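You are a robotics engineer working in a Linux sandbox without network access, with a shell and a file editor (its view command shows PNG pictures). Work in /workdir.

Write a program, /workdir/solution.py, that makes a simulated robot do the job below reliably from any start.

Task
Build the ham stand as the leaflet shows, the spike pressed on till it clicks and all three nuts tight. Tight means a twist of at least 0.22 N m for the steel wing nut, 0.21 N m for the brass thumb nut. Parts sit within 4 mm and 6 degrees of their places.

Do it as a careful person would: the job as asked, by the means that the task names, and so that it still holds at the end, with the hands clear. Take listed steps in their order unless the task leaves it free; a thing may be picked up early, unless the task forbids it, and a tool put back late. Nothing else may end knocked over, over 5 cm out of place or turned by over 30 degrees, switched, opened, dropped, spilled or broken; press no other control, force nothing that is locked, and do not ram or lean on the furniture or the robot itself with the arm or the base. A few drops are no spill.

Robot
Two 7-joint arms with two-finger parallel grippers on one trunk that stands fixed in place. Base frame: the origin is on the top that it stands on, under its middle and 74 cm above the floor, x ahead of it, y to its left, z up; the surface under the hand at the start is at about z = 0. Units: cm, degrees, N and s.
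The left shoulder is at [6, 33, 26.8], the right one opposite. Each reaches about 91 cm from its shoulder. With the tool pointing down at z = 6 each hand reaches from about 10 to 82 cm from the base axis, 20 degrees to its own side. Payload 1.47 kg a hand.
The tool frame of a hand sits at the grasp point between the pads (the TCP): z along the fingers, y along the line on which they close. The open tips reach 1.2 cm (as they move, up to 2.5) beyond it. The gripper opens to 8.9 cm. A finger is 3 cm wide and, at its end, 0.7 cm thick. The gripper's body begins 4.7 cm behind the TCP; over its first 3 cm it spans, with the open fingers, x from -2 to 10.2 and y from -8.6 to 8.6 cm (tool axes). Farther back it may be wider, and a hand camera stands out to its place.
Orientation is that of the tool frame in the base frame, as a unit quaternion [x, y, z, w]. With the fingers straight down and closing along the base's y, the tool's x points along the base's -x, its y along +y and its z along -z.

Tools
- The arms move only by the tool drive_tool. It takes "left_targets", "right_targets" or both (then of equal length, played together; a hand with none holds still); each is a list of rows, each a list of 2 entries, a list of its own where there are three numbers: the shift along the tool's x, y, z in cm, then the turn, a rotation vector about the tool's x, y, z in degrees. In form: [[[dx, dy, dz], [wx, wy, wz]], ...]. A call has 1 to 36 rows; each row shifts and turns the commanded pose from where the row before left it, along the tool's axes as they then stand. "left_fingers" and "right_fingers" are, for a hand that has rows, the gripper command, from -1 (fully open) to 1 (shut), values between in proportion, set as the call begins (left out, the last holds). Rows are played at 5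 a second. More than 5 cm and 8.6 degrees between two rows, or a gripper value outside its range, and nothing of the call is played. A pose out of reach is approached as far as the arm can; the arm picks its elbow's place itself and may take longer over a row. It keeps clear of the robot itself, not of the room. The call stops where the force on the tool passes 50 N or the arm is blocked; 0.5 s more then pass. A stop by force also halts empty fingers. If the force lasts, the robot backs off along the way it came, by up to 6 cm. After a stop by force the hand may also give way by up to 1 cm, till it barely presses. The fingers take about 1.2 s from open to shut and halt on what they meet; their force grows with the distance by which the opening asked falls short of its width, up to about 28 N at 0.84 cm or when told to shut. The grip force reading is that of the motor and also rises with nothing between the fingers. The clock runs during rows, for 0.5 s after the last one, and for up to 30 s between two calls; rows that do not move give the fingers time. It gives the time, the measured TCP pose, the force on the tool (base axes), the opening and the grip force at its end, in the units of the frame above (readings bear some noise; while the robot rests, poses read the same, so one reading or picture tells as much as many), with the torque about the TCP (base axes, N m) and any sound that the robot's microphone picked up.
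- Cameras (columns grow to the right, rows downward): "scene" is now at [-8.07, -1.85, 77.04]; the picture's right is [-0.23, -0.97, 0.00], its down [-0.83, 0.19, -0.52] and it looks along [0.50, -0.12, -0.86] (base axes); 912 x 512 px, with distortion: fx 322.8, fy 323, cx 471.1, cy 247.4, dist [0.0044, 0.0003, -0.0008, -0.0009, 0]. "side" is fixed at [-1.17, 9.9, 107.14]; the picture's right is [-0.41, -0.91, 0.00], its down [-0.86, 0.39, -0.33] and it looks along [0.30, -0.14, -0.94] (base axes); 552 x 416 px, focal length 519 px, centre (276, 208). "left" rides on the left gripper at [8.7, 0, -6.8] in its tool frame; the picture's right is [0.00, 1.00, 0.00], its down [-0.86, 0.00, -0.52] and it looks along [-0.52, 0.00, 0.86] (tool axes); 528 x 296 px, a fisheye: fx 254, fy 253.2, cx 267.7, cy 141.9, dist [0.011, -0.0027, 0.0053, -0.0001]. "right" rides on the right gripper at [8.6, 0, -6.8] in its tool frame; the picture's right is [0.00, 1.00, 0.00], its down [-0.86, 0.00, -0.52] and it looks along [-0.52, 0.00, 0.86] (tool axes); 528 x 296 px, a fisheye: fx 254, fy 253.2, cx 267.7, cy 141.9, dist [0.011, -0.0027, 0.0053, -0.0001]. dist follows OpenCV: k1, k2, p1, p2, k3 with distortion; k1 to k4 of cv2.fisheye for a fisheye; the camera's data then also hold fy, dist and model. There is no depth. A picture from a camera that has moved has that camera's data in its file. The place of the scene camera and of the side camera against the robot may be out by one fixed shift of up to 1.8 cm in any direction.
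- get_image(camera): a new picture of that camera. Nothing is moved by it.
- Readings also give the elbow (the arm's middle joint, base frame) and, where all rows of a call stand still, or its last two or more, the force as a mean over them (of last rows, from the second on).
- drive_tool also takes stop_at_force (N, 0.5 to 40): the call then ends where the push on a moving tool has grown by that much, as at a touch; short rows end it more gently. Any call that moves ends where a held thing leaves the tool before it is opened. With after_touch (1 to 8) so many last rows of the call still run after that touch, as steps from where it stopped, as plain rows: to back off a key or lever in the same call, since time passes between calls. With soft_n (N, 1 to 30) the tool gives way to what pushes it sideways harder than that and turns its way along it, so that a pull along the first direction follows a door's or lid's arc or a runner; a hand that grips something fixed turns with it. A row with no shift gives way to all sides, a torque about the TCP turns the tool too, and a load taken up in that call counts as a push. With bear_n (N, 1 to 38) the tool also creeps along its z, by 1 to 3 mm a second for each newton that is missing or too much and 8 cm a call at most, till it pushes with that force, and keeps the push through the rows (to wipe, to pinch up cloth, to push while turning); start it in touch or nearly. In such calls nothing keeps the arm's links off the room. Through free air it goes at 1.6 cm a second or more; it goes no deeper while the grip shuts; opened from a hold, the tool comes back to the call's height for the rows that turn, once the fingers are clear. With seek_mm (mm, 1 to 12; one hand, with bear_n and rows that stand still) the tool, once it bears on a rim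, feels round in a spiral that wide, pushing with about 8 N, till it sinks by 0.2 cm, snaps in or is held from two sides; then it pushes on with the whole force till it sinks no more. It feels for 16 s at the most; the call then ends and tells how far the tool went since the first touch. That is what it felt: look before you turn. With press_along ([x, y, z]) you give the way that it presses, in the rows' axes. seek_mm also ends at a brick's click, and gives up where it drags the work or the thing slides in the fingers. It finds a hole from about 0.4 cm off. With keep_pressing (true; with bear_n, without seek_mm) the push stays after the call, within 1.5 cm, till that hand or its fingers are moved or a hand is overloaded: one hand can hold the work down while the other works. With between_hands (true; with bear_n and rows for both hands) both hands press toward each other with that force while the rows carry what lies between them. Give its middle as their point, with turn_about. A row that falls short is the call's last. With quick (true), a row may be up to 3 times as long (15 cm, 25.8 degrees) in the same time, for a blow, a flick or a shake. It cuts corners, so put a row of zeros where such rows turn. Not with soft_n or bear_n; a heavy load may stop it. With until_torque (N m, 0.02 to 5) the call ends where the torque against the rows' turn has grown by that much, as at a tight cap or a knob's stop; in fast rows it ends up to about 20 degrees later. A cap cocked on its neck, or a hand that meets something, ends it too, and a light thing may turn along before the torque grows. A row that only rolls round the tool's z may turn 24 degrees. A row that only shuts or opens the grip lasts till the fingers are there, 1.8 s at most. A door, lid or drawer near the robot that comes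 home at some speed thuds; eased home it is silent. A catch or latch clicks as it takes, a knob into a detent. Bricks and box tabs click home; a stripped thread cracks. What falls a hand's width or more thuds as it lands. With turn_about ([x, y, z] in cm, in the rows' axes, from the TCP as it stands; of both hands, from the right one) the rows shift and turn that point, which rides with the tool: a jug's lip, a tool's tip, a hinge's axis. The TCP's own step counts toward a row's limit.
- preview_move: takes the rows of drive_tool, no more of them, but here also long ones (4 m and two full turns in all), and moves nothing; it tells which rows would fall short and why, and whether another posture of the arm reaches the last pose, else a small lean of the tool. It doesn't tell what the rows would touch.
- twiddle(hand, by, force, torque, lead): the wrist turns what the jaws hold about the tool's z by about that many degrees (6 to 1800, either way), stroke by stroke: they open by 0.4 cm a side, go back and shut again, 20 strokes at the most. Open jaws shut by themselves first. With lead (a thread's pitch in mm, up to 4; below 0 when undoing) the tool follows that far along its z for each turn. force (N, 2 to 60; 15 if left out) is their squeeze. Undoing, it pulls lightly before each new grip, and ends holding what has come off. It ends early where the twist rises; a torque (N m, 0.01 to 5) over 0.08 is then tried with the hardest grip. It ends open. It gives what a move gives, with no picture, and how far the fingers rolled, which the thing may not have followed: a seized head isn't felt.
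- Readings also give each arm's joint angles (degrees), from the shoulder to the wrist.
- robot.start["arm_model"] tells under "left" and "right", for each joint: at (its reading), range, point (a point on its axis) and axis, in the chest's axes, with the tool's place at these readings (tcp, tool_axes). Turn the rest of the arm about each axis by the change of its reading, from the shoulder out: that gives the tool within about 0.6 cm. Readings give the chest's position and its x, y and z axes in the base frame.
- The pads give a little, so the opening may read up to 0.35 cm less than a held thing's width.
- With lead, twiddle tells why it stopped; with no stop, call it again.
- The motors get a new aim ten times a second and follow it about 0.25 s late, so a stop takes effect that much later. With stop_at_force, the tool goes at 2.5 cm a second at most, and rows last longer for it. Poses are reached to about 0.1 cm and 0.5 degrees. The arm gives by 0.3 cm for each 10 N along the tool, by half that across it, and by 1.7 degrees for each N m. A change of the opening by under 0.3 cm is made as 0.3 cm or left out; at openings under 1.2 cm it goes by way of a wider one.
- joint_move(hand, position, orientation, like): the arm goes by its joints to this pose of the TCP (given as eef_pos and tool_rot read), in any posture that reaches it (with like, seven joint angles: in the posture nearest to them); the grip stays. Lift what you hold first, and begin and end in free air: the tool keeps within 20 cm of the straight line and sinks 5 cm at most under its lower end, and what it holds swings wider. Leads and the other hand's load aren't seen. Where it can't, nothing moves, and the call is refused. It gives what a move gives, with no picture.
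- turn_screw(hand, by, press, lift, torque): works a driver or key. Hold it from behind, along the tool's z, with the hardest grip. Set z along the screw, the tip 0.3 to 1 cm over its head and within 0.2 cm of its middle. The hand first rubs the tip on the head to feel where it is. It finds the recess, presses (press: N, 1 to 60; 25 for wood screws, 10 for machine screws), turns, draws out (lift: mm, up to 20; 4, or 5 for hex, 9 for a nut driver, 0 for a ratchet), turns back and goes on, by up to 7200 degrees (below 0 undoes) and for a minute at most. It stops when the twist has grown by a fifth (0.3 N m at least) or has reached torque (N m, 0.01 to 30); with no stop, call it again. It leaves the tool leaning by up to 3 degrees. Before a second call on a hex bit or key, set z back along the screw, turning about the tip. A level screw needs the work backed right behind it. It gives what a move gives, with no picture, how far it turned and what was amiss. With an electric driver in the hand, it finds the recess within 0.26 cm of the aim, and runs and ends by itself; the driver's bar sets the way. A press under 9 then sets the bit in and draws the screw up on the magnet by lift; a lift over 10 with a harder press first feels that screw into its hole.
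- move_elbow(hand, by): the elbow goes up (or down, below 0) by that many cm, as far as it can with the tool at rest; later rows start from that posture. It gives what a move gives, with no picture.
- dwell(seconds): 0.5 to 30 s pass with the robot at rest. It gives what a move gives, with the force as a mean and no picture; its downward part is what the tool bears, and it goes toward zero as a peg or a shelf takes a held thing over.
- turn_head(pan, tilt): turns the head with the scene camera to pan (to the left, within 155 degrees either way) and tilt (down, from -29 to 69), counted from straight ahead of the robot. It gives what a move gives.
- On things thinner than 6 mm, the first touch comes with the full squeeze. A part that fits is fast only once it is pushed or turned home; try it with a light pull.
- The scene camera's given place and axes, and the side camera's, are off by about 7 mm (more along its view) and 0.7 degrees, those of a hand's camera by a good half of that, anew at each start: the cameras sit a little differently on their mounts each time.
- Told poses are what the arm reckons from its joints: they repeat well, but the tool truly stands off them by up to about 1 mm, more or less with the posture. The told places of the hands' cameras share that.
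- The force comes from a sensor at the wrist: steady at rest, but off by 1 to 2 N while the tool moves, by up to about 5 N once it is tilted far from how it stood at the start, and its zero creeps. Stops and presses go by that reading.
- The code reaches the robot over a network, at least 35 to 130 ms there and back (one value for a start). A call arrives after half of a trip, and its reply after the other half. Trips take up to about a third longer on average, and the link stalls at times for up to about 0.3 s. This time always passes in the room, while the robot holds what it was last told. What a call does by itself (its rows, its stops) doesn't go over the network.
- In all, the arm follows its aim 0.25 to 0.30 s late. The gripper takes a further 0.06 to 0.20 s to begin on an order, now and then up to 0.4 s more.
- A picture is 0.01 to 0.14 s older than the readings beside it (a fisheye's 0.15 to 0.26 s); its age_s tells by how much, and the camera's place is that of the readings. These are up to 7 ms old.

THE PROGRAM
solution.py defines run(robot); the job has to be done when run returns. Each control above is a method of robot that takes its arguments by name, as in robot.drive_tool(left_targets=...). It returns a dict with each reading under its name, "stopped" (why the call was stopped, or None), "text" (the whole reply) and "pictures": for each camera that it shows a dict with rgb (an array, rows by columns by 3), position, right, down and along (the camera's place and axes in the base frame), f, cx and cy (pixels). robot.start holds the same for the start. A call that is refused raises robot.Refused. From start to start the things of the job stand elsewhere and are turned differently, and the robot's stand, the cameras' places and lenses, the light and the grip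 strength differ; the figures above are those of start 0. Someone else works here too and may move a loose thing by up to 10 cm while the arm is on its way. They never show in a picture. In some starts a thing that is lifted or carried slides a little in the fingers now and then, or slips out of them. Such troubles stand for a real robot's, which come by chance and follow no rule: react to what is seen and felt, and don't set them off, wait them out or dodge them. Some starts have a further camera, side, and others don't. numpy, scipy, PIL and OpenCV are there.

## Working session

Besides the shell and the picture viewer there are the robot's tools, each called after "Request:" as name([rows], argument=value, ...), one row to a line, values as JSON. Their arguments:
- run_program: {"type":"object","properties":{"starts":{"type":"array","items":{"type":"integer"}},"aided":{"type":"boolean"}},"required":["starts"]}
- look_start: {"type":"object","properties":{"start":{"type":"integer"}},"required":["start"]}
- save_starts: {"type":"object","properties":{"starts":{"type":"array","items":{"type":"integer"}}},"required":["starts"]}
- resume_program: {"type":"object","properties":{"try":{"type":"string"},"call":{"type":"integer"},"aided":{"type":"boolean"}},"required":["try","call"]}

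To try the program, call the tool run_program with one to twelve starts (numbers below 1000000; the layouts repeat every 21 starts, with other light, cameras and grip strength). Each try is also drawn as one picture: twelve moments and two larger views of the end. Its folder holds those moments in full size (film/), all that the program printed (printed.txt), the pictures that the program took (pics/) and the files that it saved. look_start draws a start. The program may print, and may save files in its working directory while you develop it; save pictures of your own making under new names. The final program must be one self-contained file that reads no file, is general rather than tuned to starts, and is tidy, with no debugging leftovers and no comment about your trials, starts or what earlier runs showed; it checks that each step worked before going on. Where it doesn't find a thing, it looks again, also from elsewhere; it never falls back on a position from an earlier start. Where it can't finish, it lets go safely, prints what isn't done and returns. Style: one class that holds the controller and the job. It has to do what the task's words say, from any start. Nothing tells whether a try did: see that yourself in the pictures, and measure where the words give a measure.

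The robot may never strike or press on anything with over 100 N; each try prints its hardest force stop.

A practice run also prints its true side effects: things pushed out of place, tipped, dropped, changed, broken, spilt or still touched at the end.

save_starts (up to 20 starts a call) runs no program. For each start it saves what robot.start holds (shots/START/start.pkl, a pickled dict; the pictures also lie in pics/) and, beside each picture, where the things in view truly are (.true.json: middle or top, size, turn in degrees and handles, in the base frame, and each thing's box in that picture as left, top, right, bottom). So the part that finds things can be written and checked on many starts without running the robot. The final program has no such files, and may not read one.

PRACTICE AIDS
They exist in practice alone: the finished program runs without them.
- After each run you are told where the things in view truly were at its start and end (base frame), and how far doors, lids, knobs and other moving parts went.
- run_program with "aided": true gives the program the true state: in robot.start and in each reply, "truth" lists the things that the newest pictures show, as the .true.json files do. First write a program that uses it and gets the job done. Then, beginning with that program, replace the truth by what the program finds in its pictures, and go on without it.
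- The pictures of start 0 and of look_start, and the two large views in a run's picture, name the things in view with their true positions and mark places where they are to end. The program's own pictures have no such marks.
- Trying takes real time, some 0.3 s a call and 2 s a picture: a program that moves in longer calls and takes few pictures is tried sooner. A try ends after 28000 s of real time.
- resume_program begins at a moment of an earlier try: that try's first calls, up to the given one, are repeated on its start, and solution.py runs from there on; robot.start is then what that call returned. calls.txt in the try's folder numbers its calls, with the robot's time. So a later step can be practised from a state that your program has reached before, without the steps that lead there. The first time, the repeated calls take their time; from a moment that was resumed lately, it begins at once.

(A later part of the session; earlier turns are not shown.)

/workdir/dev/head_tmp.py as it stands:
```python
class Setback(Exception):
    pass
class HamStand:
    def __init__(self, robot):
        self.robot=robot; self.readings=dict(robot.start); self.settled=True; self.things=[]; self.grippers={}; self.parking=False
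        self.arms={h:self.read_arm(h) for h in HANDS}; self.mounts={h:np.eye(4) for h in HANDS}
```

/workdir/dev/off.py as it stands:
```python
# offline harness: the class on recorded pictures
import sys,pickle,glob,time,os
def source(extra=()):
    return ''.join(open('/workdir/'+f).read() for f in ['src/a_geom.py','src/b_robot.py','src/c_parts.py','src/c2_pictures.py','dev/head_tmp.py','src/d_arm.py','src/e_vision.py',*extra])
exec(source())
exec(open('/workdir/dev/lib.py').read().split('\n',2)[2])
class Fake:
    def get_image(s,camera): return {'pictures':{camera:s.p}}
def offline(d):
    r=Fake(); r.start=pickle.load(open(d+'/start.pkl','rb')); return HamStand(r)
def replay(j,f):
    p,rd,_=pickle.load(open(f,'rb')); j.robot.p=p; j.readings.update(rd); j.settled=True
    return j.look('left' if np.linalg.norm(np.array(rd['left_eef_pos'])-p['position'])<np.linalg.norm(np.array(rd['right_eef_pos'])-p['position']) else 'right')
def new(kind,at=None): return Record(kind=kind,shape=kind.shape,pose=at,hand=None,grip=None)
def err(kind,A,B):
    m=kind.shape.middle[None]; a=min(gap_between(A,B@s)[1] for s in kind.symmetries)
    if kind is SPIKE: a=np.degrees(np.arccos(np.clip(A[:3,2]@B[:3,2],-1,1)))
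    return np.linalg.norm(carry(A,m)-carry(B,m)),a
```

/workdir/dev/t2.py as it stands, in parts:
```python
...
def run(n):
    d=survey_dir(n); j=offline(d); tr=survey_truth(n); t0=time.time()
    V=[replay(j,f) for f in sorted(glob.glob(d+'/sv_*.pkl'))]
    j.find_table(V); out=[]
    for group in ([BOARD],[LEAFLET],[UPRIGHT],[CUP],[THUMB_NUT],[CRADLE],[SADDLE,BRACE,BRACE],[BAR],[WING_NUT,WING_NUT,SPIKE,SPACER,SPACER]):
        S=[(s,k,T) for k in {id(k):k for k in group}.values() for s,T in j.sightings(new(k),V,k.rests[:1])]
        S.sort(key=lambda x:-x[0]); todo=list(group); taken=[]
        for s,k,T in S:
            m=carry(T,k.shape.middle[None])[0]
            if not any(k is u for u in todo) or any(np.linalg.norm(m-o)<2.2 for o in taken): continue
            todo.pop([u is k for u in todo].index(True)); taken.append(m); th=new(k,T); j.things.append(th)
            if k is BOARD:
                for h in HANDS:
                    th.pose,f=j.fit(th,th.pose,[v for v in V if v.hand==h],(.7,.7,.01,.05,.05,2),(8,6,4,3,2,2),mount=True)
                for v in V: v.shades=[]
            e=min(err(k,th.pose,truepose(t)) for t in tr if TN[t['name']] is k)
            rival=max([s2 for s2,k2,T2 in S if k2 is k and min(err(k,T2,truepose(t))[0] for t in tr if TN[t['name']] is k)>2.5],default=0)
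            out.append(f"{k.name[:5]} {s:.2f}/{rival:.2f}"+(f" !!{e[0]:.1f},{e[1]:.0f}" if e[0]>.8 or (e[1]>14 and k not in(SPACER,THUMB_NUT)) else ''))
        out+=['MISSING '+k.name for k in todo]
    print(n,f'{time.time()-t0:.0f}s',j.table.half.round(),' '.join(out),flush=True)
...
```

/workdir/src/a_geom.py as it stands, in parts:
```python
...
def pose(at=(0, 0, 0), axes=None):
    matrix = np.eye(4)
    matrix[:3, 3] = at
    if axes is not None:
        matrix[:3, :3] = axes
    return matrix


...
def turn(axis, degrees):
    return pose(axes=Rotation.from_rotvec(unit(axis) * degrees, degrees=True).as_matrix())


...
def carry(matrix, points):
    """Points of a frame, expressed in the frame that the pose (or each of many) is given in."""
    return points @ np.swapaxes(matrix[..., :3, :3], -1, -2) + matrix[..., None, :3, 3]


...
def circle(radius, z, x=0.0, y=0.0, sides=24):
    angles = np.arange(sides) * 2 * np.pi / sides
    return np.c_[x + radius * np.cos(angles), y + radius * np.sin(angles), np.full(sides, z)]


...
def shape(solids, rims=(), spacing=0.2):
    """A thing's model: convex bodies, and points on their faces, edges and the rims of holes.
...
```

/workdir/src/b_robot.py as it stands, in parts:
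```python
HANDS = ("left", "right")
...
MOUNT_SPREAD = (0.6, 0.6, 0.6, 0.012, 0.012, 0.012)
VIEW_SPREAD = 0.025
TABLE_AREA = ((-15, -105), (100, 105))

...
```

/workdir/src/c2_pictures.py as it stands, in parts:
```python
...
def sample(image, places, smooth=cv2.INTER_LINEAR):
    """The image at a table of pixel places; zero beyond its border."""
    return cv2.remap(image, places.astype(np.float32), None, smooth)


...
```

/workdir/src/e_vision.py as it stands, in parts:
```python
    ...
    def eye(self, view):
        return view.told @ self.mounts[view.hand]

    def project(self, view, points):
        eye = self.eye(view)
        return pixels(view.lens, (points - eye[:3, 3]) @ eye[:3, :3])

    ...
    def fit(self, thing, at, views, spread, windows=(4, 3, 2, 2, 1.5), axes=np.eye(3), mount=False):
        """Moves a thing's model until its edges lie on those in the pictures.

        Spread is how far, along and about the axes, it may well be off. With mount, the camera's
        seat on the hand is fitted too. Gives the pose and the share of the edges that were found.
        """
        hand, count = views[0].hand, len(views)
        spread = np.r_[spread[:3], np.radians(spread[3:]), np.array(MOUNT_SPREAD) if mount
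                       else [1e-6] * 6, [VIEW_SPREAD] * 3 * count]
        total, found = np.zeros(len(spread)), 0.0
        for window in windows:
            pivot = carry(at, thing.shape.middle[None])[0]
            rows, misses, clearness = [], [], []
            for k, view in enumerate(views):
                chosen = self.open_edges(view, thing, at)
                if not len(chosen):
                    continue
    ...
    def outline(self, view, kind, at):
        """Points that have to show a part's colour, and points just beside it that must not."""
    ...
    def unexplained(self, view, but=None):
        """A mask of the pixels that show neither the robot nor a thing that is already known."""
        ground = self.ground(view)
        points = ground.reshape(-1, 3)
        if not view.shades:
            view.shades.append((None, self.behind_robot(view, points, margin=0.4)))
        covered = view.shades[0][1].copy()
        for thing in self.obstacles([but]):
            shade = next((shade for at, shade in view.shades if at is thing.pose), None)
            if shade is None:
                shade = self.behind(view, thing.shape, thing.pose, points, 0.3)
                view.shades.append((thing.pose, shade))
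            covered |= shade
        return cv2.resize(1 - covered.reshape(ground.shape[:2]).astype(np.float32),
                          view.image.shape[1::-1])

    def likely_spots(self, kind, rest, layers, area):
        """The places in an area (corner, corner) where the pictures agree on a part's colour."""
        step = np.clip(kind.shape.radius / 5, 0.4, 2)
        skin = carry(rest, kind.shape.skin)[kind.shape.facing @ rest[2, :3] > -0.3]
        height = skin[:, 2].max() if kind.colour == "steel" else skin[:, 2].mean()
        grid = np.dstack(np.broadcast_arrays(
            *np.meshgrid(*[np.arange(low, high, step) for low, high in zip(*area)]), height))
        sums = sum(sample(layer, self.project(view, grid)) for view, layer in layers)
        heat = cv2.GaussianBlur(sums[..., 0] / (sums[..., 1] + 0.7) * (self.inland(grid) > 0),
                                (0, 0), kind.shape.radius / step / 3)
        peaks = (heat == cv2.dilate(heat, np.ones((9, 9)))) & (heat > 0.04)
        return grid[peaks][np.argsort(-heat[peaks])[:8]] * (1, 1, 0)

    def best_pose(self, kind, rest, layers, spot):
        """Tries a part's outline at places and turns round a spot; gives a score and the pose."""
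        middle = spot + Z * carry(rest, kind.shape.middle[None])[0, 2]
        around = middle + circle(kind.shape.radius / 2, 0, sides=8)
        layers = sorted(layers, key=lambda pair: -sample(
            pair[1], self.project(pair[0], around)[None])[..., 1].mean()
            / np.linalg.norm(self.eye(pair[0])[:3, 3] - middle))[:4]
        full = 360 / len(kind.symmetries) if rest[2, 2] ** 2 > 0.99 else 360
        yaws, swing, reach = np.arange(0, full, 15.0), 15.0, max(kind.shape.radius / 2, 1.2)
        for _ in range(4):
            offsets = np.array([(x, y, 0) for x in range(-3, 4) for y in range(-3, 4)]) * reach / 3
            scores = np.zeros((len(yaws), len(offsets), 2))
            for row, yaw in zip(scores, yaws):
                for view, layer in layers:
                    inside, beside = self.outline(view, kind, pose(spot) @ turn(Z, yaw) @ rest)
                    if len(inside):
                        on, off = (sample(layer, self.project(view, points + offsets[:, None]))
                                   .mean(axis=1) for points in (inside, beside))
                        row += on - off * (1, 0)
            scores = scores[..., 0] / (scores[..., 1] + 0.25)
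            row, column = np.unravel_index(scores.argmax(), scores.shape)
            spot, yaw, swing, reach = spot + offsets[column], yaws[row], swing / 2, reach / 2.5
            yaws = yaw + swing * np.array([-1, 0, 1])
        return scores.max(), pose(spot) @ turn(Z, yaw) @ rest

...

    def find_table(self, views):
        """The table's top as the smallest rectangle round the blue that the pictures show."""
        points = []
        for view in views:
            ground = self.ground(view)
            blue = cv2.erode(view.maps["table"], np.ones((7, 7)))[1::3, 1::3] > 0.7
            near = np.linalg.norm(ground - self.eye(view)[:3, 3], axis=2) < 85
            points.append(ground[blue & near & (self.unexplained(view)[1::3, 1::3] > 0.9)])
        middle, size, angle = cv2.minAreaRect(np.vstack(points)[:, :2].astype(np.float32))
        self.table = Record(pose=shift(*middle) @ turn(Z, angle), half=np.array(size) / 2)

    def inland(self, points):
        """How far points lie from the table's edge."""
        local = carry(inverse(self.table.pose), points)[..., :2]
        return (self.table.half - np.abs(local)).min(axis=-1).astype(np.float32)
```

```bash
cd /workdir && python3 - <<'EOF'
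s=open('src/e_vision.py').read()
a=s.index("    def best_pose("); b=s.index("    def find_table(")
s=s[:a]+'''    def best_poses(self, kind, rest, layers, spot):
        """Tries a part's outline at places and turns round a spot; gives two scores and poses."""
        def scores(centre, yaws, reach):
            offsets = np.array([(x, y, 0) for x in range(-3, 4) for y in range(-3, 4)]) * reach / 3
            sums = np.zeros((len(yaws), len(offsets), 2))
            for row, yaw in zip(sums, yaws):
                for view, layer in layers:
                    inside, beside = self.outline(view, kind, pose(centre) @ turn(Z, yaw) @ rest)
                    if len(inside):
                        on, off = (sample(layer, self.project(view, points + offsets[:, None]))
                                   .mean(axis=1) for points in (inside, beside))
                        row += on - off * (1, 0)
            table = sums[..., 0] / (sums[..., 1] + 0.25)
            return sorted(zip(table.max(axis=1), yaws, centre + offsets[table.argmax(axis=1)]),
                          key=lambda trial: -trial[0])

        full = 360 / len(kind.symmetries) if rest[2, 2] ** 2 > 0.99 else 360
        reach = max(kind.shape.radius / 2, 1.2)
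        coarse = scores(spot, np.arange(0, full, 15.0), reach)
        turned = [trial for trial in coarse if 60 < (trial[1] - coarse[0][1]) % full < full - 60]
        found = []
        for score, yaw, centre in coarse[:1] + turned[:1]:
            for k in range(1, 4) if score > 0.12 else ():
                score, yaw, centre = scores(centre, yaw + np.array([-15, 0, 15]) / 2 ** k,
                                            reach / 2.5 ** k)[0]
            found.append((score, pose(centre) @ turn(Z, yaw) @ rest))
        return found

    def sightings(self, thing, views, rests, area=TABLE_AREA):
        """What the pictures show that could be this thing, resting: merits and poses, best first."""
        kind, found = thing.kind, []
        layers = [(view, np.dstack([view.maps[kind.colour] * mask, mask]))
                  for view in views for mask in [self.unexplained(view, thing)]]
        for rest in rests:
            for spot in self.likely_spots(kind, rest, layers, area):
                middle = spot + carry(rest, kind.shape.middle[None])[0]
                around = middle + circle(kind.shape.radius / 2, 0, sides=8)
                best = sorted(layers, key=lambda pair: -sample(
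                    pair[1], self.project(pair[0], around)[None])[..., 1].mean()
                    / np.linalg.norm(self.eye(pair[0])[:3, 3] - middle))[:4]
                for score, at in self.best_poses(kind, rest, best, spot):
                    if score > 0.2:
                        at, edges = self.fit(thing, at, [view for view, _ in best], RESTING,
                                             (7, 5, 3, 2) if kind.shape.radius > 15 else (3, 2, 2))
                        found.append((np.sqrt(score * edges), at))
        return sorted(found, key=lambda sighting: -sighting[0])

'''+s[b:]
s=s.replace('''        hand, count = views[0].hand, len(views)
        spread = np.r_[spread[:3], np.radians(spread[3:]), np.array(MOUNT_SPREAD) if mount
                       else [1e-6] * 6, [VIEW_SPREAD] * 3 * count]''','''        hand = views[0].hand
        spread = np.r_[spread[:3], np.radians(spread[3:]), MOUNT_SPREAD if mount else [1e-6] * 6,
                       np.repeat([0.025 if mount or view.hand in self.calibrated else 0.6
                                  for view in views], 3)]''')
s=s.replace('''        """A mask of the pixels that show neither the robot nor a thing that is already known."""''','''        """A mask of the table's pixels that neither the robot nor a known thing covers."""''')
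s=s.replace('''        covered = view.shades[0][1].copy()
''','''        covered = view.shades[0][1] | (self.inland(points) < 1.5)
''')
s=s.replace("        points = []\n        for view in views:\n            ground","        self.table, points = Record(pose=np.eye(4), half=np.array([150, 150])), []\n        for view in views:\n            ground")
s=s.replace("(self.inland(grid) > 0)","(self.inland(grid) > 1)")
open('src/e_vision.py','w').write(s)
s=open('src/b_robot.py').read()
s=s.replace("VIEW_SPREAD = 0.025\n","RESTING = (2, 2, 0.05, 0.2, 0.2, 20)\n")
open('src/b_robot.py','w').write(s)
s=open('dev/head_tmp.py').read()
open('dev/head_tmp.py','w').write(s.replace("self.parking=False","self.parking=False; self.calibrated=set()"))
s=open('dev/t2.py').read()
s=s.replace("                for v in V: v.shades=[]","                j.calibrated=set(HANDS)\n                for v in V: v.shades=[]").replace('''f"{k.name[:5]} {s:.2f}/{rival:.2f}"''','''f"{k.name[:3]} {s*100:.0f}/{rival*100:.0f}"''')
open('dev/t2.py','w').write(s)
EOF
cat > dev/par.sh <<'EOF'
export OMP_NUM_THREADS=1 OPENBLAS_NUM_THREADS=1; cd /workdir/dev
(python3 $1 0 1 2 3 4 5 6 7 8 9 10 > ../tmp/a.txt 2>&1 & python3 $1 11 12 13 14 15 16 17 18 19 20 > ../tmp/b.txt 2>&1; wait); cat ../tmp/a.txt ../tmp/b.txt
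EOF
bash dev/par.sh t2.py
```

```text
0 8s [69. 43.] boa 86/19 lea 44/44 !!11.7,34 upr 89/35 dri 78/0 bra 80/0 cra 78/63 sad 86/27 bra 78/35 bra 74/35 cla 86/46 spi 54/54 !!16.7,170 win 43/43 !!54.0,110 win 36/43 !!40.1,155 spa 34/34 !!16.4,9 spa 32/34 !!24.2,8
1 7s [69. 43.] boa 86/0 lea 50/34 !!0.1,180 upr 88/0 dri 74/0 bra 81/0 cra 75/33 bra 82/34 bra 79/34 sad 79/33 cla 85/41 spi 82/68 win 82/46 spa 34/34 !!48.5,12 spa 34/34 !!52.7,9 win 33/46 !!65.7,6
2 7s [43. 70.] boa 91/25 lea 77/33 upr 91/41 dri 78/0 bra 81/0 cra 82/34 sad 84/28 bra 79/38 bra 73/38 cla 86/41 win 82/45 win 76/45 spa 72/64 spa 71/64 spi 71/71 !!69.8,35
3 7s [70. 44.] boa 79/22 lea 68/0 upr 86/0 dri 70/0 bra 70/0 cra 67/47 sad 76/25 bra 74/36 bra 71/36 cla 84/38 spi 81/64 win 73/50 win 67/50 spa 65/28 spa 59/28
4 8s [43. 70.] boa 81/0 lea 44/26 !!1.3,180 upr 88/0 dri 75/0 bra 75/27 cra 69/49 sad 82/25 bra 79/31 bra 71/31 cla 76/41 spa 70/50 spi 66/66 !!56.6,158 win 52/52 !!33.4,39 spa 50/50 !!24.6,2 win 36/52 !!41.2,16
5 7s [43. 69.] boa 86/0 lea 73/0 upr 88/36 dri 78/0 bra 79/0 cra 79/51 sad 86/27 bra 77/40 bra 73/40 cla 81/26 win 77/42 spa 73/50 spa 72/50 win 72/42 spi 70/63
6 8s [69. 43.] boa 91/0 lea 51/18 upr 90/0 dri 74/0 bra 83/0 cra 77/57 sad 84/26 bra 77/35 bra 76/35 cla 89/37 win 83/56 spa 78/56 spi 76/70 win 75/56 spa 72/56
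7 7s [70. 43.] boa 80/0 lea 77/0 upr 86/0 dri 74/0 bra 79/0 cra 75/48 sad 84/23 bra 78/35 bra 71/35 cla 73/24 win 84/48 win 83/48 spi 73/67 spa 63/43 spa 63/43
8 9s [69. 43.] boa 75/60 !!0.7,180 lea 65/23 upr 76/0 dri 68/0 bra 73/0 cra 80/54 sad 76/28 bra 64/28 bra 53/28 cla 86/47 spi 79/68 win 76/50 spa 63/43 spa 61/43 win 51/50
9 9s [43. 69.] boa 90/0 lea 64/34 upr 88/0 dri 73/0 bra 81/0 cra 78/32 sad 83/27 bra 80/33 bra 70/33 cla 82/55 win 81/46 win 74/46 spa 73/55 spa 71/55 spi 70/72
10 9s [43. 69.] boa 89/24 lea 63/18 upr 87/39 dri 73/0 bra 81/0 cra 75/31 bra 84/37 sad 81/28 bra 79/37 cla 85/30 win 80/41 spi 79/68 win 77/41 spa 46/46 !!52.4,6 spa 42/46 !!53.7,12
11 8s [43. 69.] boa 77/0 lea 54/30 upr 87/29 dri 79/0 bra 78/0 cra 73/32 sad 82/31 bra 74/38 bra 70/38 cla 77/43 spi 79/66 win 78/49 win 64/49 spa 48/48 !!24.5,10 spa 30/48 !!48.6,10
12 8s [43. 70.] boa 68/68 !!2.7,179 lea 64/0 upr 86/25 dri 73/0 bra 65/0 cra 73/51 bra 79/38 sad 78/24 bra 75/38 cla 75/33 spa 68/48 spi 64/64 !!63.4,29 win 63/56 win 60/56 spa 48/48 !!54.6,15
13 8s [44. 70.] boa 75/64 lea 70/44 upr 83/0 dri 78/0 bra 80/0 cra 78/29 sad 79/32 bra 75/27 bra 73/27 cla 87/68 win 80/64 spa 76/45 spi 73/67 win 72/64 spa 66/45
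14 8s [44. 70.] boa 88/0 lea 39/39 !!10.2,44 upr 87/0 dri 71/0 bra 81/0 cra 78/0 sad 81/30 bra 77/40 bra 75/40 cla 88/38 spi 53/53 !!21.1,86 win 41/41 !!57.8,141 win 41/41 !!38.1,47 spa 34/34 !!68.6,4 spa 34/34 !!59.0,12
15 8s [44. 69.] boa 78/0 lea 38/38 !!13.5,45 upr 88/34 dri 80/0 bra 81/0 cra 78/56 sad 78/32 bra 72/30 bra 70/30 cla 84/48 spi 50/50 !!30.4,8 win 41/41 !!33.9,63 spa 35/35 !!22.3,10 win 34/41 !!37.1,100 spa 34/35 !!26.5,13
16 8s [70. 44.] boa 86/0 lea 34/34 !!9.6,59 upr 87/0 dri 67/0 bra 86/0 cra 79/36 bra 78/50 sad 77/30 bra 74/50 cla 89/65 spi 60/60 !!60.9,176 win 41/46 !!36.9,130 spa 40/51 !!11.7,5 win 40/46 !!46.2,159 spa 37/51 !!24.5,4
17 8s [69. 43.] boa 91/24 lea 61/31 upr 83/0 dri 76/0 bra 70/0 cra 78/34 sad 81/26 bra 65/30 bra 65/30 cla 84/59 win 76/55 spi 75/69 spa 74/52 win 72/55 spa 59/52
18 9s [43. 70.] boa 91/0 lea 50/28 !!0.2,180 upr 88/0 dri 74/0 bra 69/0 cra 78/61 sad 86/21 bra 75/33 bra 75/33 cla 87/45 win 83/47 spi 68/65 win 47/47 !!33.7,144 spa 44/44 !!34.4,13 spa 37/44 !!33.6,10
19 8s [43. 69.] boa 86/0 lea 49/34 !!1.3,180 upr 86/0 dri 74/0 bra 68/0 cra 72/29 bra 79/33 sad 77/28 bra 75/33 cla 87/31 spa 74/69 win 72/43 spi 71/66 spa 69/69 !!13.7,15 win 43/43 !!23.8,53
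20 9s [43. 70.] boa 90/0 lea 35/35 !!3.0,130 upr 90/37 dri 71/0 bra 83/0 cra 62/32 sad 82/31 bra 75/43 bra 68/43 cla 80/43 spi 55/55 !!12.0,75 spa 43/43 !!28.6,8 win 43/52 !!39.0,138 win 39/52 !!15.6,67 spa 37/43 !!25.3,4
```

```bash
cd /workdir; ls; ls src dev; wc -l src/*.py; cat src/a_geom.py src/b_robot.py
```

```text
dev
pics
runs
shots
solution.py
src
start0
tmp
dev:
base.py
cal1.py
cal2.py
carve.py
col.py
e1.py
e2.py
e3.py
e4.py
e5.py
e6.py
fit1.py
fit2.py
head_tmp.py
lib.py
meas.py
mont.py
off.py
par.sh
pk.py
rect.py
t1.py
t2.py

src:
a_geom.py
b_robot.py
c2_pictures.py
c_parts.py
d_arm.py
e_vision.py
  178 src/a_geom.py
   61 src/b_robot.py
   62 src/c2_pictures.py
   86 src/c_parts.py
  338 src/d_arm.py
  242 src/e_vision.py
  967 total
"""Builds the ham stand with two arms. Lengths are in cm, angles in degrees, forces in N."""
from types import SimpleNamespace as Record

import cv2
import numpy as np
from scipy.sparse.csgraph import dijkstra
from scipy.spatial import ConvexHull
from scipy.spatial.transform import Rotation

X, Y, Z = np.eye(3)


def unit(vectors):
    vectors = np.asarray(vectors, float)
    return vectors / (np.linalg.norm(vectors, axis=-1, keepdims=True) + 1e-12)


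def pose(at=(0, 0, 0), axes=None):
    matrix = np.eye(4)
    matrix[:3, 3] = at
    if axes is not None:
        matrix[:3, :3] = axes
    return matrix


def shift(x=0.0, y=0.0, z=0.0):
    return pose((x, y, z))


def turn(axis, degrees):
    return pose(axes=Rotation.from_rotvec(unit(axis) * degrees, degrees=True).as_matrix())


def inverse(matrix):
    return np.linalg.inv(matrix)


def upended(up):
    """The turn that points this direction of a frame straight up."""
    axis = np.cross(up, Z)
    return turn(axis if axis.any() else Y, np.degrees(np.arccos(np.clip(unit(up)[2], -1, 1))))


def carry(matrix, points):
    """Points of a frame, expressed in the frame that the pose (or each of many) is given in."""
    return points @ np.swapaxes(matrix[..., :3, :3], -1, -2) + matrix[..., None, :3, 3]


def turn_between(first, second):
    """Rotation vector from one pose to another, in the first one's axes."""
    return Rotation.from_matrix(first[:3, :3].T @ second[:3, :3]).as_rotvec(degrees=True)


def gap_between(first, second):
    """Distance and angle between two poses."""
    return (np.linalg.norm(first[:3, 3] - second[:3, 3]),
            np.linalg.norm(turn_between(first, second)))


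def nudged(matrix, step):
    """The pose shifted by step[:3] and turned about its own origin by step[3:] (radians)."""
    return pose(matrix[:3, 3] + step[:3],
                Rotation.from_rotvec(step[3:]).as_matrix() @ matrix[:3, :3])


def solid(corners, odd=False):
    """A convex body with its faces and edges; an odd one is not of its thing's main colour."""
    corners = np.array(corners, float).reshape(-1, 3)
    hull = ConvexHull(corners)
    edges = []
    for face, others in enumerate(hull.neighbors):
        for k, other in enumerate(others):
            first, second = hull.equations[face, :3], hull.equations[other, :3]
            if other > face and first @ second < 0.9999:
                start, end = corners[np.delete(hull.simplices[face], k)]
                edges.append((start, end, first, second))
    return Record(corners=corners[hull.vertices], edges=edges, odd=odd,
                  triangles=corners[hull.simplices], normals=hull.equations[:, :3],
                  planes=np.unique(hull.equations.round(5), axis=0))


def box(xs, ys, zs, odd=False):
    return solid([(x, y, z) for x in xs for y in ys for z in zs], odd)


def slab(outline, axis, ends, odd=False):
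    """A flat outline, drawn out along the axis with this index."""
    return solid([np.insert(np.array(point, float), axis, end)
                  for point in outline for end in ends], odd)


def circle(radius, z, x=0.0, y=0.0, sides=24):
    angles = np.arange(sides) * 2 * np.pi / sides
    return np.c_[x + radius * np.cos(angles), y + radius * np.sin(angles), np.full(sides, z)]


def lathe(profile, odd=False, x=0.0, y=0.0, sides=24):
    return solid([circle(radius, z, x, y, sides) for radius, z in profile], odd)


def rectangle(x, length, width, z, bevel=0.0):
    a, b = length / 2, width / 2
    quarter = [(a, b)]
    if bevel:
        quarter = [(a - bevel + bevel * np.cos(t), b - bevel + bevel * np.sin(t))
                   for t in np.linspace(0, np.pi / 2, 4)]
    half = quarter + [(-u, v) for u, v in quarter[::-1]]
    return np.array([(x + u, v, z) for u, v in half + [(-u, -v) for u, v in half]])


def depth_in(body, points):
    """How deep points lie in a convex body; negative outside, and then at most their distance."""
    return -(points @ body.planes[:, :3].T + body.planes[:, 3]).max(axis=-1)


def shadowed(model, eye, points, margin):
    """Which points the model, grown by a margin, hides from an eye; all in the model's frame."""
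    rays = points - eye
    nearest = np.clip(rays @ (model.middle - eye) / (rays ** 2).sum(axis=1), 0, 1)
    near = np.flatnonzero(np.linalg.norm(eye + nearest[:, None] * rays - model.middle, axis=1)
                          < model.radius + 2 * abs(margin))
    hidden = np.zeros(len(points), bool)
    for body in model.solids if len(near) else ():
        outside = body.planes[:, :3] @ eye + body.planes[:, 3] - margin
        closing = -rays[near] @ body.planes[:, :3].T + 1e-12
        crossing = outside / closing
        hidden[near] |= (np.where(closing > 0, crossing, 0).max(axis=1, initial=0)
                         < np.where(closing < 0, crossing, 1).min(axis=1, initial=1))
    return hidden


def edge_points(solids, rims, spacing):
    """Rows of point, direction, the two faces' normals and sharpness, along all open edges."""
    lines = [(*edge, body) for body in solids for edge in body.edges]
    for points, normal in rims:
        lines += [(a, b, normal, normal, None) for a, b in zip(points, np.roll(points, 1, axis=0))]
    rows = []
    for start, end, first, second, body in lines:
        count = max(1, round(np.linalg.norm(end - start) / spacing))
        points = start + np.outer((np.arange(count) + 0.5) / count, end - start)
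        keep = np.ones(count, bool)
        for face, other in ((first, second), (second, first)) if body else ():
            beyond = points + 0.04 * unit(other - face * (face @ other)) - 0.01 * face
            for neighbour in solids:
                if neighbour is not body:
                    keep &= depth_in(neighbour, beyond) < 0
        sharp = body is None or first @ second < 0.8
        rows += [np.r_[point, unit(end - start), first, second, sharp] for point in points[keep]]
    return np.array(rows)


def skin_points(solids, count=260):
    """Points spread over the faces of the bodies that have the thing's own colour, and normals."""
    own = [body for body in solids if not body.odd]
    triangles = np.vstack([body.triangles for body in own])
    normals = np.vstack([body.normals for body in own])
    sides = triangles[:, 1:] - triangles[:, :1]
    areas = np.cumsum(np.linalg.norm(np.cross(sides[:, 0], sides[:, 1]), axis=1))
    chosen = np.searchsorted(areas, (np.arange(count) + 0.5) / count * areas[-1])
    shares = np.arange(count)[:, None] * (0.7549, 0.5698) % 1
    shares = np.where(shares.sum(axis=1, keepdims=True) > 1, 1 - shares, shares)
    return triangles[chosen, 0] + (shares[..., None] * sides[chosen]).sum(axis=1), normals[chosen]


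def shape(solids, rims=(), spacing=0.2):
    """A thing's model: convex bodies, and points on their faces, edges and the rims of holes.

    A rim is a closed line and the normal of the face that it lies in.
    """
    rows = edge_points(solids, rims, spacing)
    skin, facing = skin_points(solids)
    corners = np.vstack([body.corners for body in solids])
    middle = (corners.min(axis=0) + corners.max(axis=0)) / 2
    _, sparse = np.unique(np.floor(rows[:, :3] / 0.6), axis=0, return_index=True)
    return Record(solids=solids, corners=corners, middle=middle, skin=skin, facing=facing,
                  points=rows[:, :3], tangents=rows[:, 3:6], probes=rows[sparse, :3],
                  normals=rows[:, 6:12].reshape(-1, 2, 3), sharp=rows[:, 12] > 0,
                  radius=np.linalg.norm(corners - middle, axis=1).max())
HANDS = ("left", "right")
DOWN = turn(Y, 180)
OPEN = 8.89
STILL = [[0, 0, 0], [0, 0, 0]]
EYE = np.array([8.65, 0.0, -6.8])
EYE_TILT = 31.0
PARKED = np.array([0, -25, 0, 100, 0, 105, 0.0])
BERTH = 3.0
MOUNT_SPREAD = (0.6, 0.6, 0.6, 0.012, 0.012, 0.012)
RESTING = (2, 2, 0.05, 0.2, 0.2, 20)
TABLE_AREA = ((-15, -105), (100, 105))

# Balls (link, x, y, z, radius) round the right arm as it points straight up, from its shoulder.
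ARM_BALLS = np.array([
    (0, 0, 0, -24, 6.3), (0, -7, 0, -24, 3.5), (0, 0, 0, -17, 5.0), (1, 0, 0, -11, 5.0),
    (1, 0, 0, -5.5, 5.0), (1, 0, 0, 0, 5.4), (2, 0, 7.5, 0, 5.0), (2, 0, 7.5, 6, 5.0),
    (2, 0, 6, 11, 5.2), (2, 0, 1, 11, 5.4), (2, 0, 0, 17, 5.0), (3, 1, 0, 22, 5.0),
    (3, 5.25, 0, 29.3, 5.4), (4, 5.25, -6.5, 29.3, 4.8), (4, 1.5, -6.5, 34, 4.8),
    (4, -2.5, -4.5, 39, 4.8), (4, -2.5, 0, 40, 4.8), (4, -2.5, 0, 46, 4.6),
    (5, -2.5, -1, 51, 4.6), (5, -2.5, -5.5, 55, 4.0), (5, -2.5, -7, 59.5, 3.6),
    (5, -2.5, -6.5, 63.6, 4.0), (6, -2.5, 0, 63.6, 4.6), (6, -8.5, 0, 64.5, 5.0),
    (6, -10.1, 0, 70, 4.4)])
# Balls (x, y, z, radius) round the gripper in the tool frame, and round the trunk.
HAND_BALLS = np.array([
    (0, 0, -14.5, 4.6), (0, 2, -10.5, 3.9), (0, -2, -10.5, 3.9), (0, 2.6, -6.5, 3.3),
    (0, -2.6, -6.5, 3.3), (-4.2, 0, -10.2, 3.0), (5.5, 0, -11, 1.6), (9.5, 0, -8.5, 2.4)])
TRUNK_BALLS = np.array([(0, 0, 2, 5.6), (1.5, 0, 6.5, 5.2), (-5, 0, 9, 5.0)]
                       + [(-2 - z / 10, 0, z, 3.6) for z in range(11, 80, 4)])


def fingertip(width):
    """How far the tips reach beyond the TCP: the fingers swing on links."""
    return np.sqrt(5.5 ** 2 - (width / 2 - 0.9) ** 2) - 3.0


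def finger_bodies(width):
    tip, inner = fingertip(width), width / 2
    bodies = [solid([(a * x, b * y, z) for x, y, z in ((2.9, 5.1, -4.7), (3.9, 4.7, -15.5))
                     for a in (1, -1) for b in (1, -1)])]
    for side in (1, -1):
        knuckle = [(1.6, inner + 0.1, tip - 4.1), (1.6, inner + 1.6, tip - 3.9),
                   (0.9, 5.1 + 0.4 * width, tip - 6.0), (0.9, 5.1 + 0.4 * width, tip - 8.0),
                   (1.6, inner * 0.6 + 0.4, -4.9)]
        bodies += [box((-1.55, 1.55), (side * inner, side * (inner + 0.7)), (tip - 4.1, tip)),
                   box((-1.3, 1.3), (side * (inner + 0.7), side * (inner + 1.35)),
                       (tip - 4.1, tip - 1.25)),
                   solid([(s * x, side * y, z) for x, y, z in knuckle for s in (1, -1)])]
    return bodies


def fingers(width):
    return shape(finger_bodies(width), spacing=0.7)


def gripper(width):
    camera = [(7.7, -7.9), (10.2, -6.5), (11.5, -8.7), (9.0, -10.2)]
    stalk = [(3.5, -11.6), (8.2, -8.7), (8.8, -9.8), (3.5, -13.0)]
    return shape(finger_bodies(width) + [box((-6.1, -3), (-2.1, 2.1), (-12, -8.3)),
                 slab(camera, 1, (-1.6, 1.6)), slab(stalk, 1, (-0.6, 0.6))], spacing=0.7)
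```

```bash
cd /workdir; cat src/c_parts.py src/c2_pictures.py dev/head_tmp.py
```

```text
# The parts. Each has its origin under its middle, as it stands in the finished ham stand.
BOARD_TOP = 3.1
STUDS = (-16.5, -9.2)
RODS = (-4.3, 4.3)
MORTISE = 12.5
TENON = 1.7


def kind(name, colour, model, turns=1, ups=(Z,), grips=(), entry=0.0):
    """A sort of part: its look, its symmetry, how it can rest and how it can be gripped.

    It looks the same in so many turns about z, and rests with one of the ups on top. A grip is a
    point, the line on which the fingers close there, and the width. It meets what takes it at the
    height entry over its seat.
    """
    rests = []
    for up in ups:
        tipped = upended(up)
        x, y, _ = carry(tipped, model.middle[None])[0]
        rests.append(shift(-x, -y, -carry(tipped, model.corners)[:, 2].min()) @ tipped)
    return Record(name=name, colour=colour, shape=model, rests=rests, grips=grips, entry=entry,
                  symmetries=[turn(Z, 360 * k / turns) for k in range(turns)])


def holes(radius, z, places):
    return [(circle(radius, z, x, y), Z) for x, y in places]


def mirrored(outline, axis, ends):
    return [slab([(side * y, z) for y, z in outline], axis, ends) for side in (1, -1)]


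ROD_PLACES = [(0, y) for y in RODS]
BOARD = kind("board", "wood", shape(
    [box((-21, 21), (-7.5, 7.5), (0.32, BOARD_TOP))]
    + [lathe([(0.37, BOARD_TOP), (0.37, 4.2), (0.3, 4.4)], True, x, sides=12) for x in STUDS],
    [(rectangle(x, length, width, BOARD_TOP), Z) for x, length, width in (
        (-1.2, 9.1, 5.7), (MORTISE, 2.88, 6.88),
        (MORTISE - 4.24, 4.06, 1.66), (MORTISE + 4.24, 4.06, 1.66))], 0.3))
LEAFLET = kind("leaflet", "pale", shape(
    [slab([(-9.65, 0), (3.75, 26.5), (9.65, 0)], 0, (-21, 21))], spacing=0.6))
CRADLE = kind("cradle", "black", shape(
    [box((-5.64, 5.64), (-2.19, 2.19), (0, 0.38))]
    + mirrored([(1.8, 0.37), (5.8, 4.58), (6.19, 4.2), (2.19, 0.0)], 0, (-5.64, -0.68)),
    holes(0.465, 0.38, [(-3.15, 0), (4.15, 0)])),
    grips=[((-3.16, side * 4.1, 2.4), X, 4.96) for side in (1, -1)], entry=1.3)
SPIKE = kind("spike", "steel", shape(
    [lathe([(0.8, 0), (0.8, 1.45), (0.1, 3.2)])], [(circle(0.41, 0), -Z)]),
    turns=12, ups=(X, Z), grips=[((0, 0, 0.95), Y, 1.6)], entry=0.9)
THUMB_NUT = kind("brass thumb nut", "brass", shape(
    [lathe([(1.61, 0.6), (1.61, 1.8)], sides=10), lathe([(0.88, 0), (0.88, 0.6)])],
    holes(0.4, 1.8, [(0, 0)])), turns=10, ups=(Z, -Z, Y), grips=[((0, 0, 1.3), Y, 3.06)], entry=0.9)
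CUP = kind("drip cup", "red", shape(
    [solid([rectangle(0, 8.7, 5.3, 0, 0.8), rectangle(0, 8.88, 5.5, 3.38, 0.8)])],
    [(rectangle(0, 8.32, 4.95, 3.38, 0.5), Z)]),
    turns=2, ups=(Z, -Z, Y), grips=[((0, 0, 2.9), Y, 5.5)], entry=1.5)
UPRIGHT = kind("upright", "wood", shape(
    [box((-1.4, 1.4), (-3.4, 3.4), (0, TENON)),
     slab([(-4.15, TENON), (4.15, TENON), (5.6, 16.7), (-5.6, 16.7)], 0, (-1.39, 1.39))]
    + [lathe(profile, True, y=y, sides=12) for y in RODS for profile in (
        [(0.36, 16.7), (0.36, 22.45)], [(0.4, 22.45), (0.4, 24.1), (0.28, 24.3)])], spacing=0.3),
    turns=2, ups=(Z, X), grips=[((0, 0, 15.7), X, 2.8)], entry=TENON)
BRACE = kind("brace", "brown", shape(
    [box((-1.98, 1.98), (-0.79, 0.79), (0, TENON)),
     slab([(-2.79, TENON), (-2.79, 9.1), (-1.57, 9.1), (2.77, 2.9), (2.77, TENON)], 1,
          (-0.79, 0.79))]), ups=(Z, Y, -Y), grips=[((-0.5, 0, 5.4), Y, 1.6)], entry=TENON)
SADDLE = kind("saddle", "brown", shape(
    [box((-1.69, 1.69), (-5.78, 5.78), (0, 1.19))]
    + mirrored([(0.35, 1.19), (3.0, 1.19), (3.0, 2.98), (2.5, 2.98)], 0, (-1.69, 1.69)),
    holes(0.47, 1.19, ROD_PLACES)),
    turns=2, ups=(Z, X, -Z), grips=[((0, 0, 0.9), X, 3.4)], entry=7.6)
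SPACER = kind("spacer", "steel", shape(
    [lathe([(0.9, 0), (0.9, 4.4)])], holes(0.425, 4.4, [(0, 0)]) + [(circle(0.425, 0), -Z)]),
    turns=12, ups=(Z, X), grips=[((0, 0, 3.3), Y, 1.8)], entry=6.4)
BAR = kind("clamp bar", "steel", shape(
    [box((-1.41, 1.41), (-5.8, 5.8), (0.73, 1.5)), box((-1.1, 1.1), (-2.7, 2.7), (0, 0.73), True)],
    holes(0.455, 1.5, ROD_PLACES)),
    turns=2, ups=(Z, -Z), grips=[((0, 0, 1.1), X, 2.8)], entry=2.0)
WING_NUT = kind("wing nut", "steel", shape(
    [lathe([(0.86, 0), (0.86, 1.31)])]
    + mirrored([(0.7, 0.31), (1.52, 0.65), (2.09, 1.53), (1.89, 2.39), (1.27, 2.26), (0.7, 1.31)],
               0, (-0.2, 0.2)),
    holes(0.42, 1.31, [(0, 0)]) + [(circle(0.43, 0), -Z)], 0.15),
    turns=2, ups=(X, Z), grips=[((0, 0, 0.9), X, 1.72), ((0, 0, 1.53), Y, 4.18)], entry=1.2)


# Each material's ranges of warmth, greenness and lightness: logarithms against the blue table.
MATERIALS = {
    "table": ((-0.25, 0.16), (-0.07, 0.07), (-0.8, 0.4)),
    "wood": ((0.7, 1.4), (-0.055, 0.07), (-0.8, 1.0)),
    "brown": ((0.56, 1.4), (-0.2, -0.05), (-1.8, -0.15)),
    "red": ((0.7, 3.0), (-1.5, -0.22), (-2.0, 0.5)),
    "brass": ((0.7, 3.0), (0.075, 1.0), (-1.2, 1.0)),
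    "black": ((0.27, 0.56), (-0.12, 0.03), (-2.0, -0.22)),
    "steel": ((0.17, 0.62), (-0.1, 0.04), (0.13, 2.0)),
    "pale": ((0.3, 1.5), (-0.3, 0.2), (-1.0, 2.0))}


def material_maps(rgb):
    """For each material, how surely each pixel shows it, from 0 to 1."""
    logs = np.log(cv2.GaussianBlur(rgb.astype(np.float32), (0, 0), 0.7) + 6)
    blueness = np.where(logs[..., 1] > np.log(45), logs[..., 2] - logs[..., 0], -1)
    table = np.median(logs[blueness >= np.percentile(blueness, 98) - 0.15], axis=0)
    red, green, blue = np.moveaxis(logs - table, 2, 0)
    features = (red - blue, green - (red + blue) / 2, (red + green + blue) / 3)
    return {name: np.prod([np.clip(0.5 + np.minimum(value - low, high - value) / blur, 0, 1)
                           for value, (low, high), blur in zip(features, ranges, (0.14, 0.04, 0.2))],
                          axis=0) for name, ranges in MATERIALS.items()}


def pixels(lens, points):
    """Where points of a fisheye camera's own frame lie in its picture."""
    off_axis = np.hypot(points[..., 0], points[..., 1]) + 1e-9
    angle = np.arctan2(off_axis, points[..., 2])
    scale = angle * np.polyval([*lens["dist"][::-1], 1], angle ** 2) / off_axis
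    return points[..., :2] * scale[..., None] * (lens["f"], lens["fy"]) + (lens["cx"], lens["cy"])


def sight_lines(lens, places):
    """The directions, in a fisheye camera's own frame, that pixels look along."""
    flat = (places - (lens["cx"], lens["cy"])) / (lens["f"], lens["fy"])
    angle = radius = np.linalg.norm(flat, axis=-1, keepdims=True)
    for _ in range(4):
        angle = radius / np.polyval([*lens["dist"][::-1], 1], angle ** 2)
    return np.concatenate([unit(flat) * np.sin(angle), np.cos(angle)], axis=-1)


def sample(image, places, smooth=cv2.INTER_LINEAR):
    """The image at a table of pixel places; zero beyond its border."""
    return cv2.remap(image, places.astype(np.float32), None, smooth)


def nearest_edges(image, places, across, window):
    """How far across its line each place lies from the picture's edge there, and how clear it is."""
    steps = np.arange(-window - 1.5, window + 1.6, 0.5)
    lines = places[:, None] + steps[:, None] * across[:, None]
    along = across[:, None, ::-1] * (0.8, -0.8)
    profile = sum(sample(image, lines + k * along, cv2.INTER_CUBIC) for k in (-1, 0, 1)) / 3
    slope = np.linalg.norm(profile[:, 3:] - profile[:, :-3], axis=2) / 1.5
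    steps = (steps[4:-1] + steps[1:-4]) / 2
    before, here, after = slope[:, :-2], slope[:, 1:-1], slope[:, 2:]
    merit = here * ((here >= before) & (here > after)) * np.exp(-(steps / window) ** 2 / 0.72)
    best = np.arange(len(places)), merit.argmax(axis=1)
    fraction = 0.25 * (before - after) / np.minimum(before - 2 * here + after, -1e-6)
    return (steps[best[1]] + np.clip(fraction[best], -0.5, 0.5),
            np.clip((here[best] - 3) / 12, 0, 1) * (merit[best] > 0))
class Setback(Exception):
    pass
class HamStand:
    def __init__(self, robot):
        self.robot=robot; self.readings=dict(robot.start); self.settled=True; self.things=[]; self.grippers={}; self.parking=False; self.calibrated=set()
        self.arms={h:self.read_arm(h) for h in HANDS}; self.mounts={h:np.eye(4) for h in HANDS}
```

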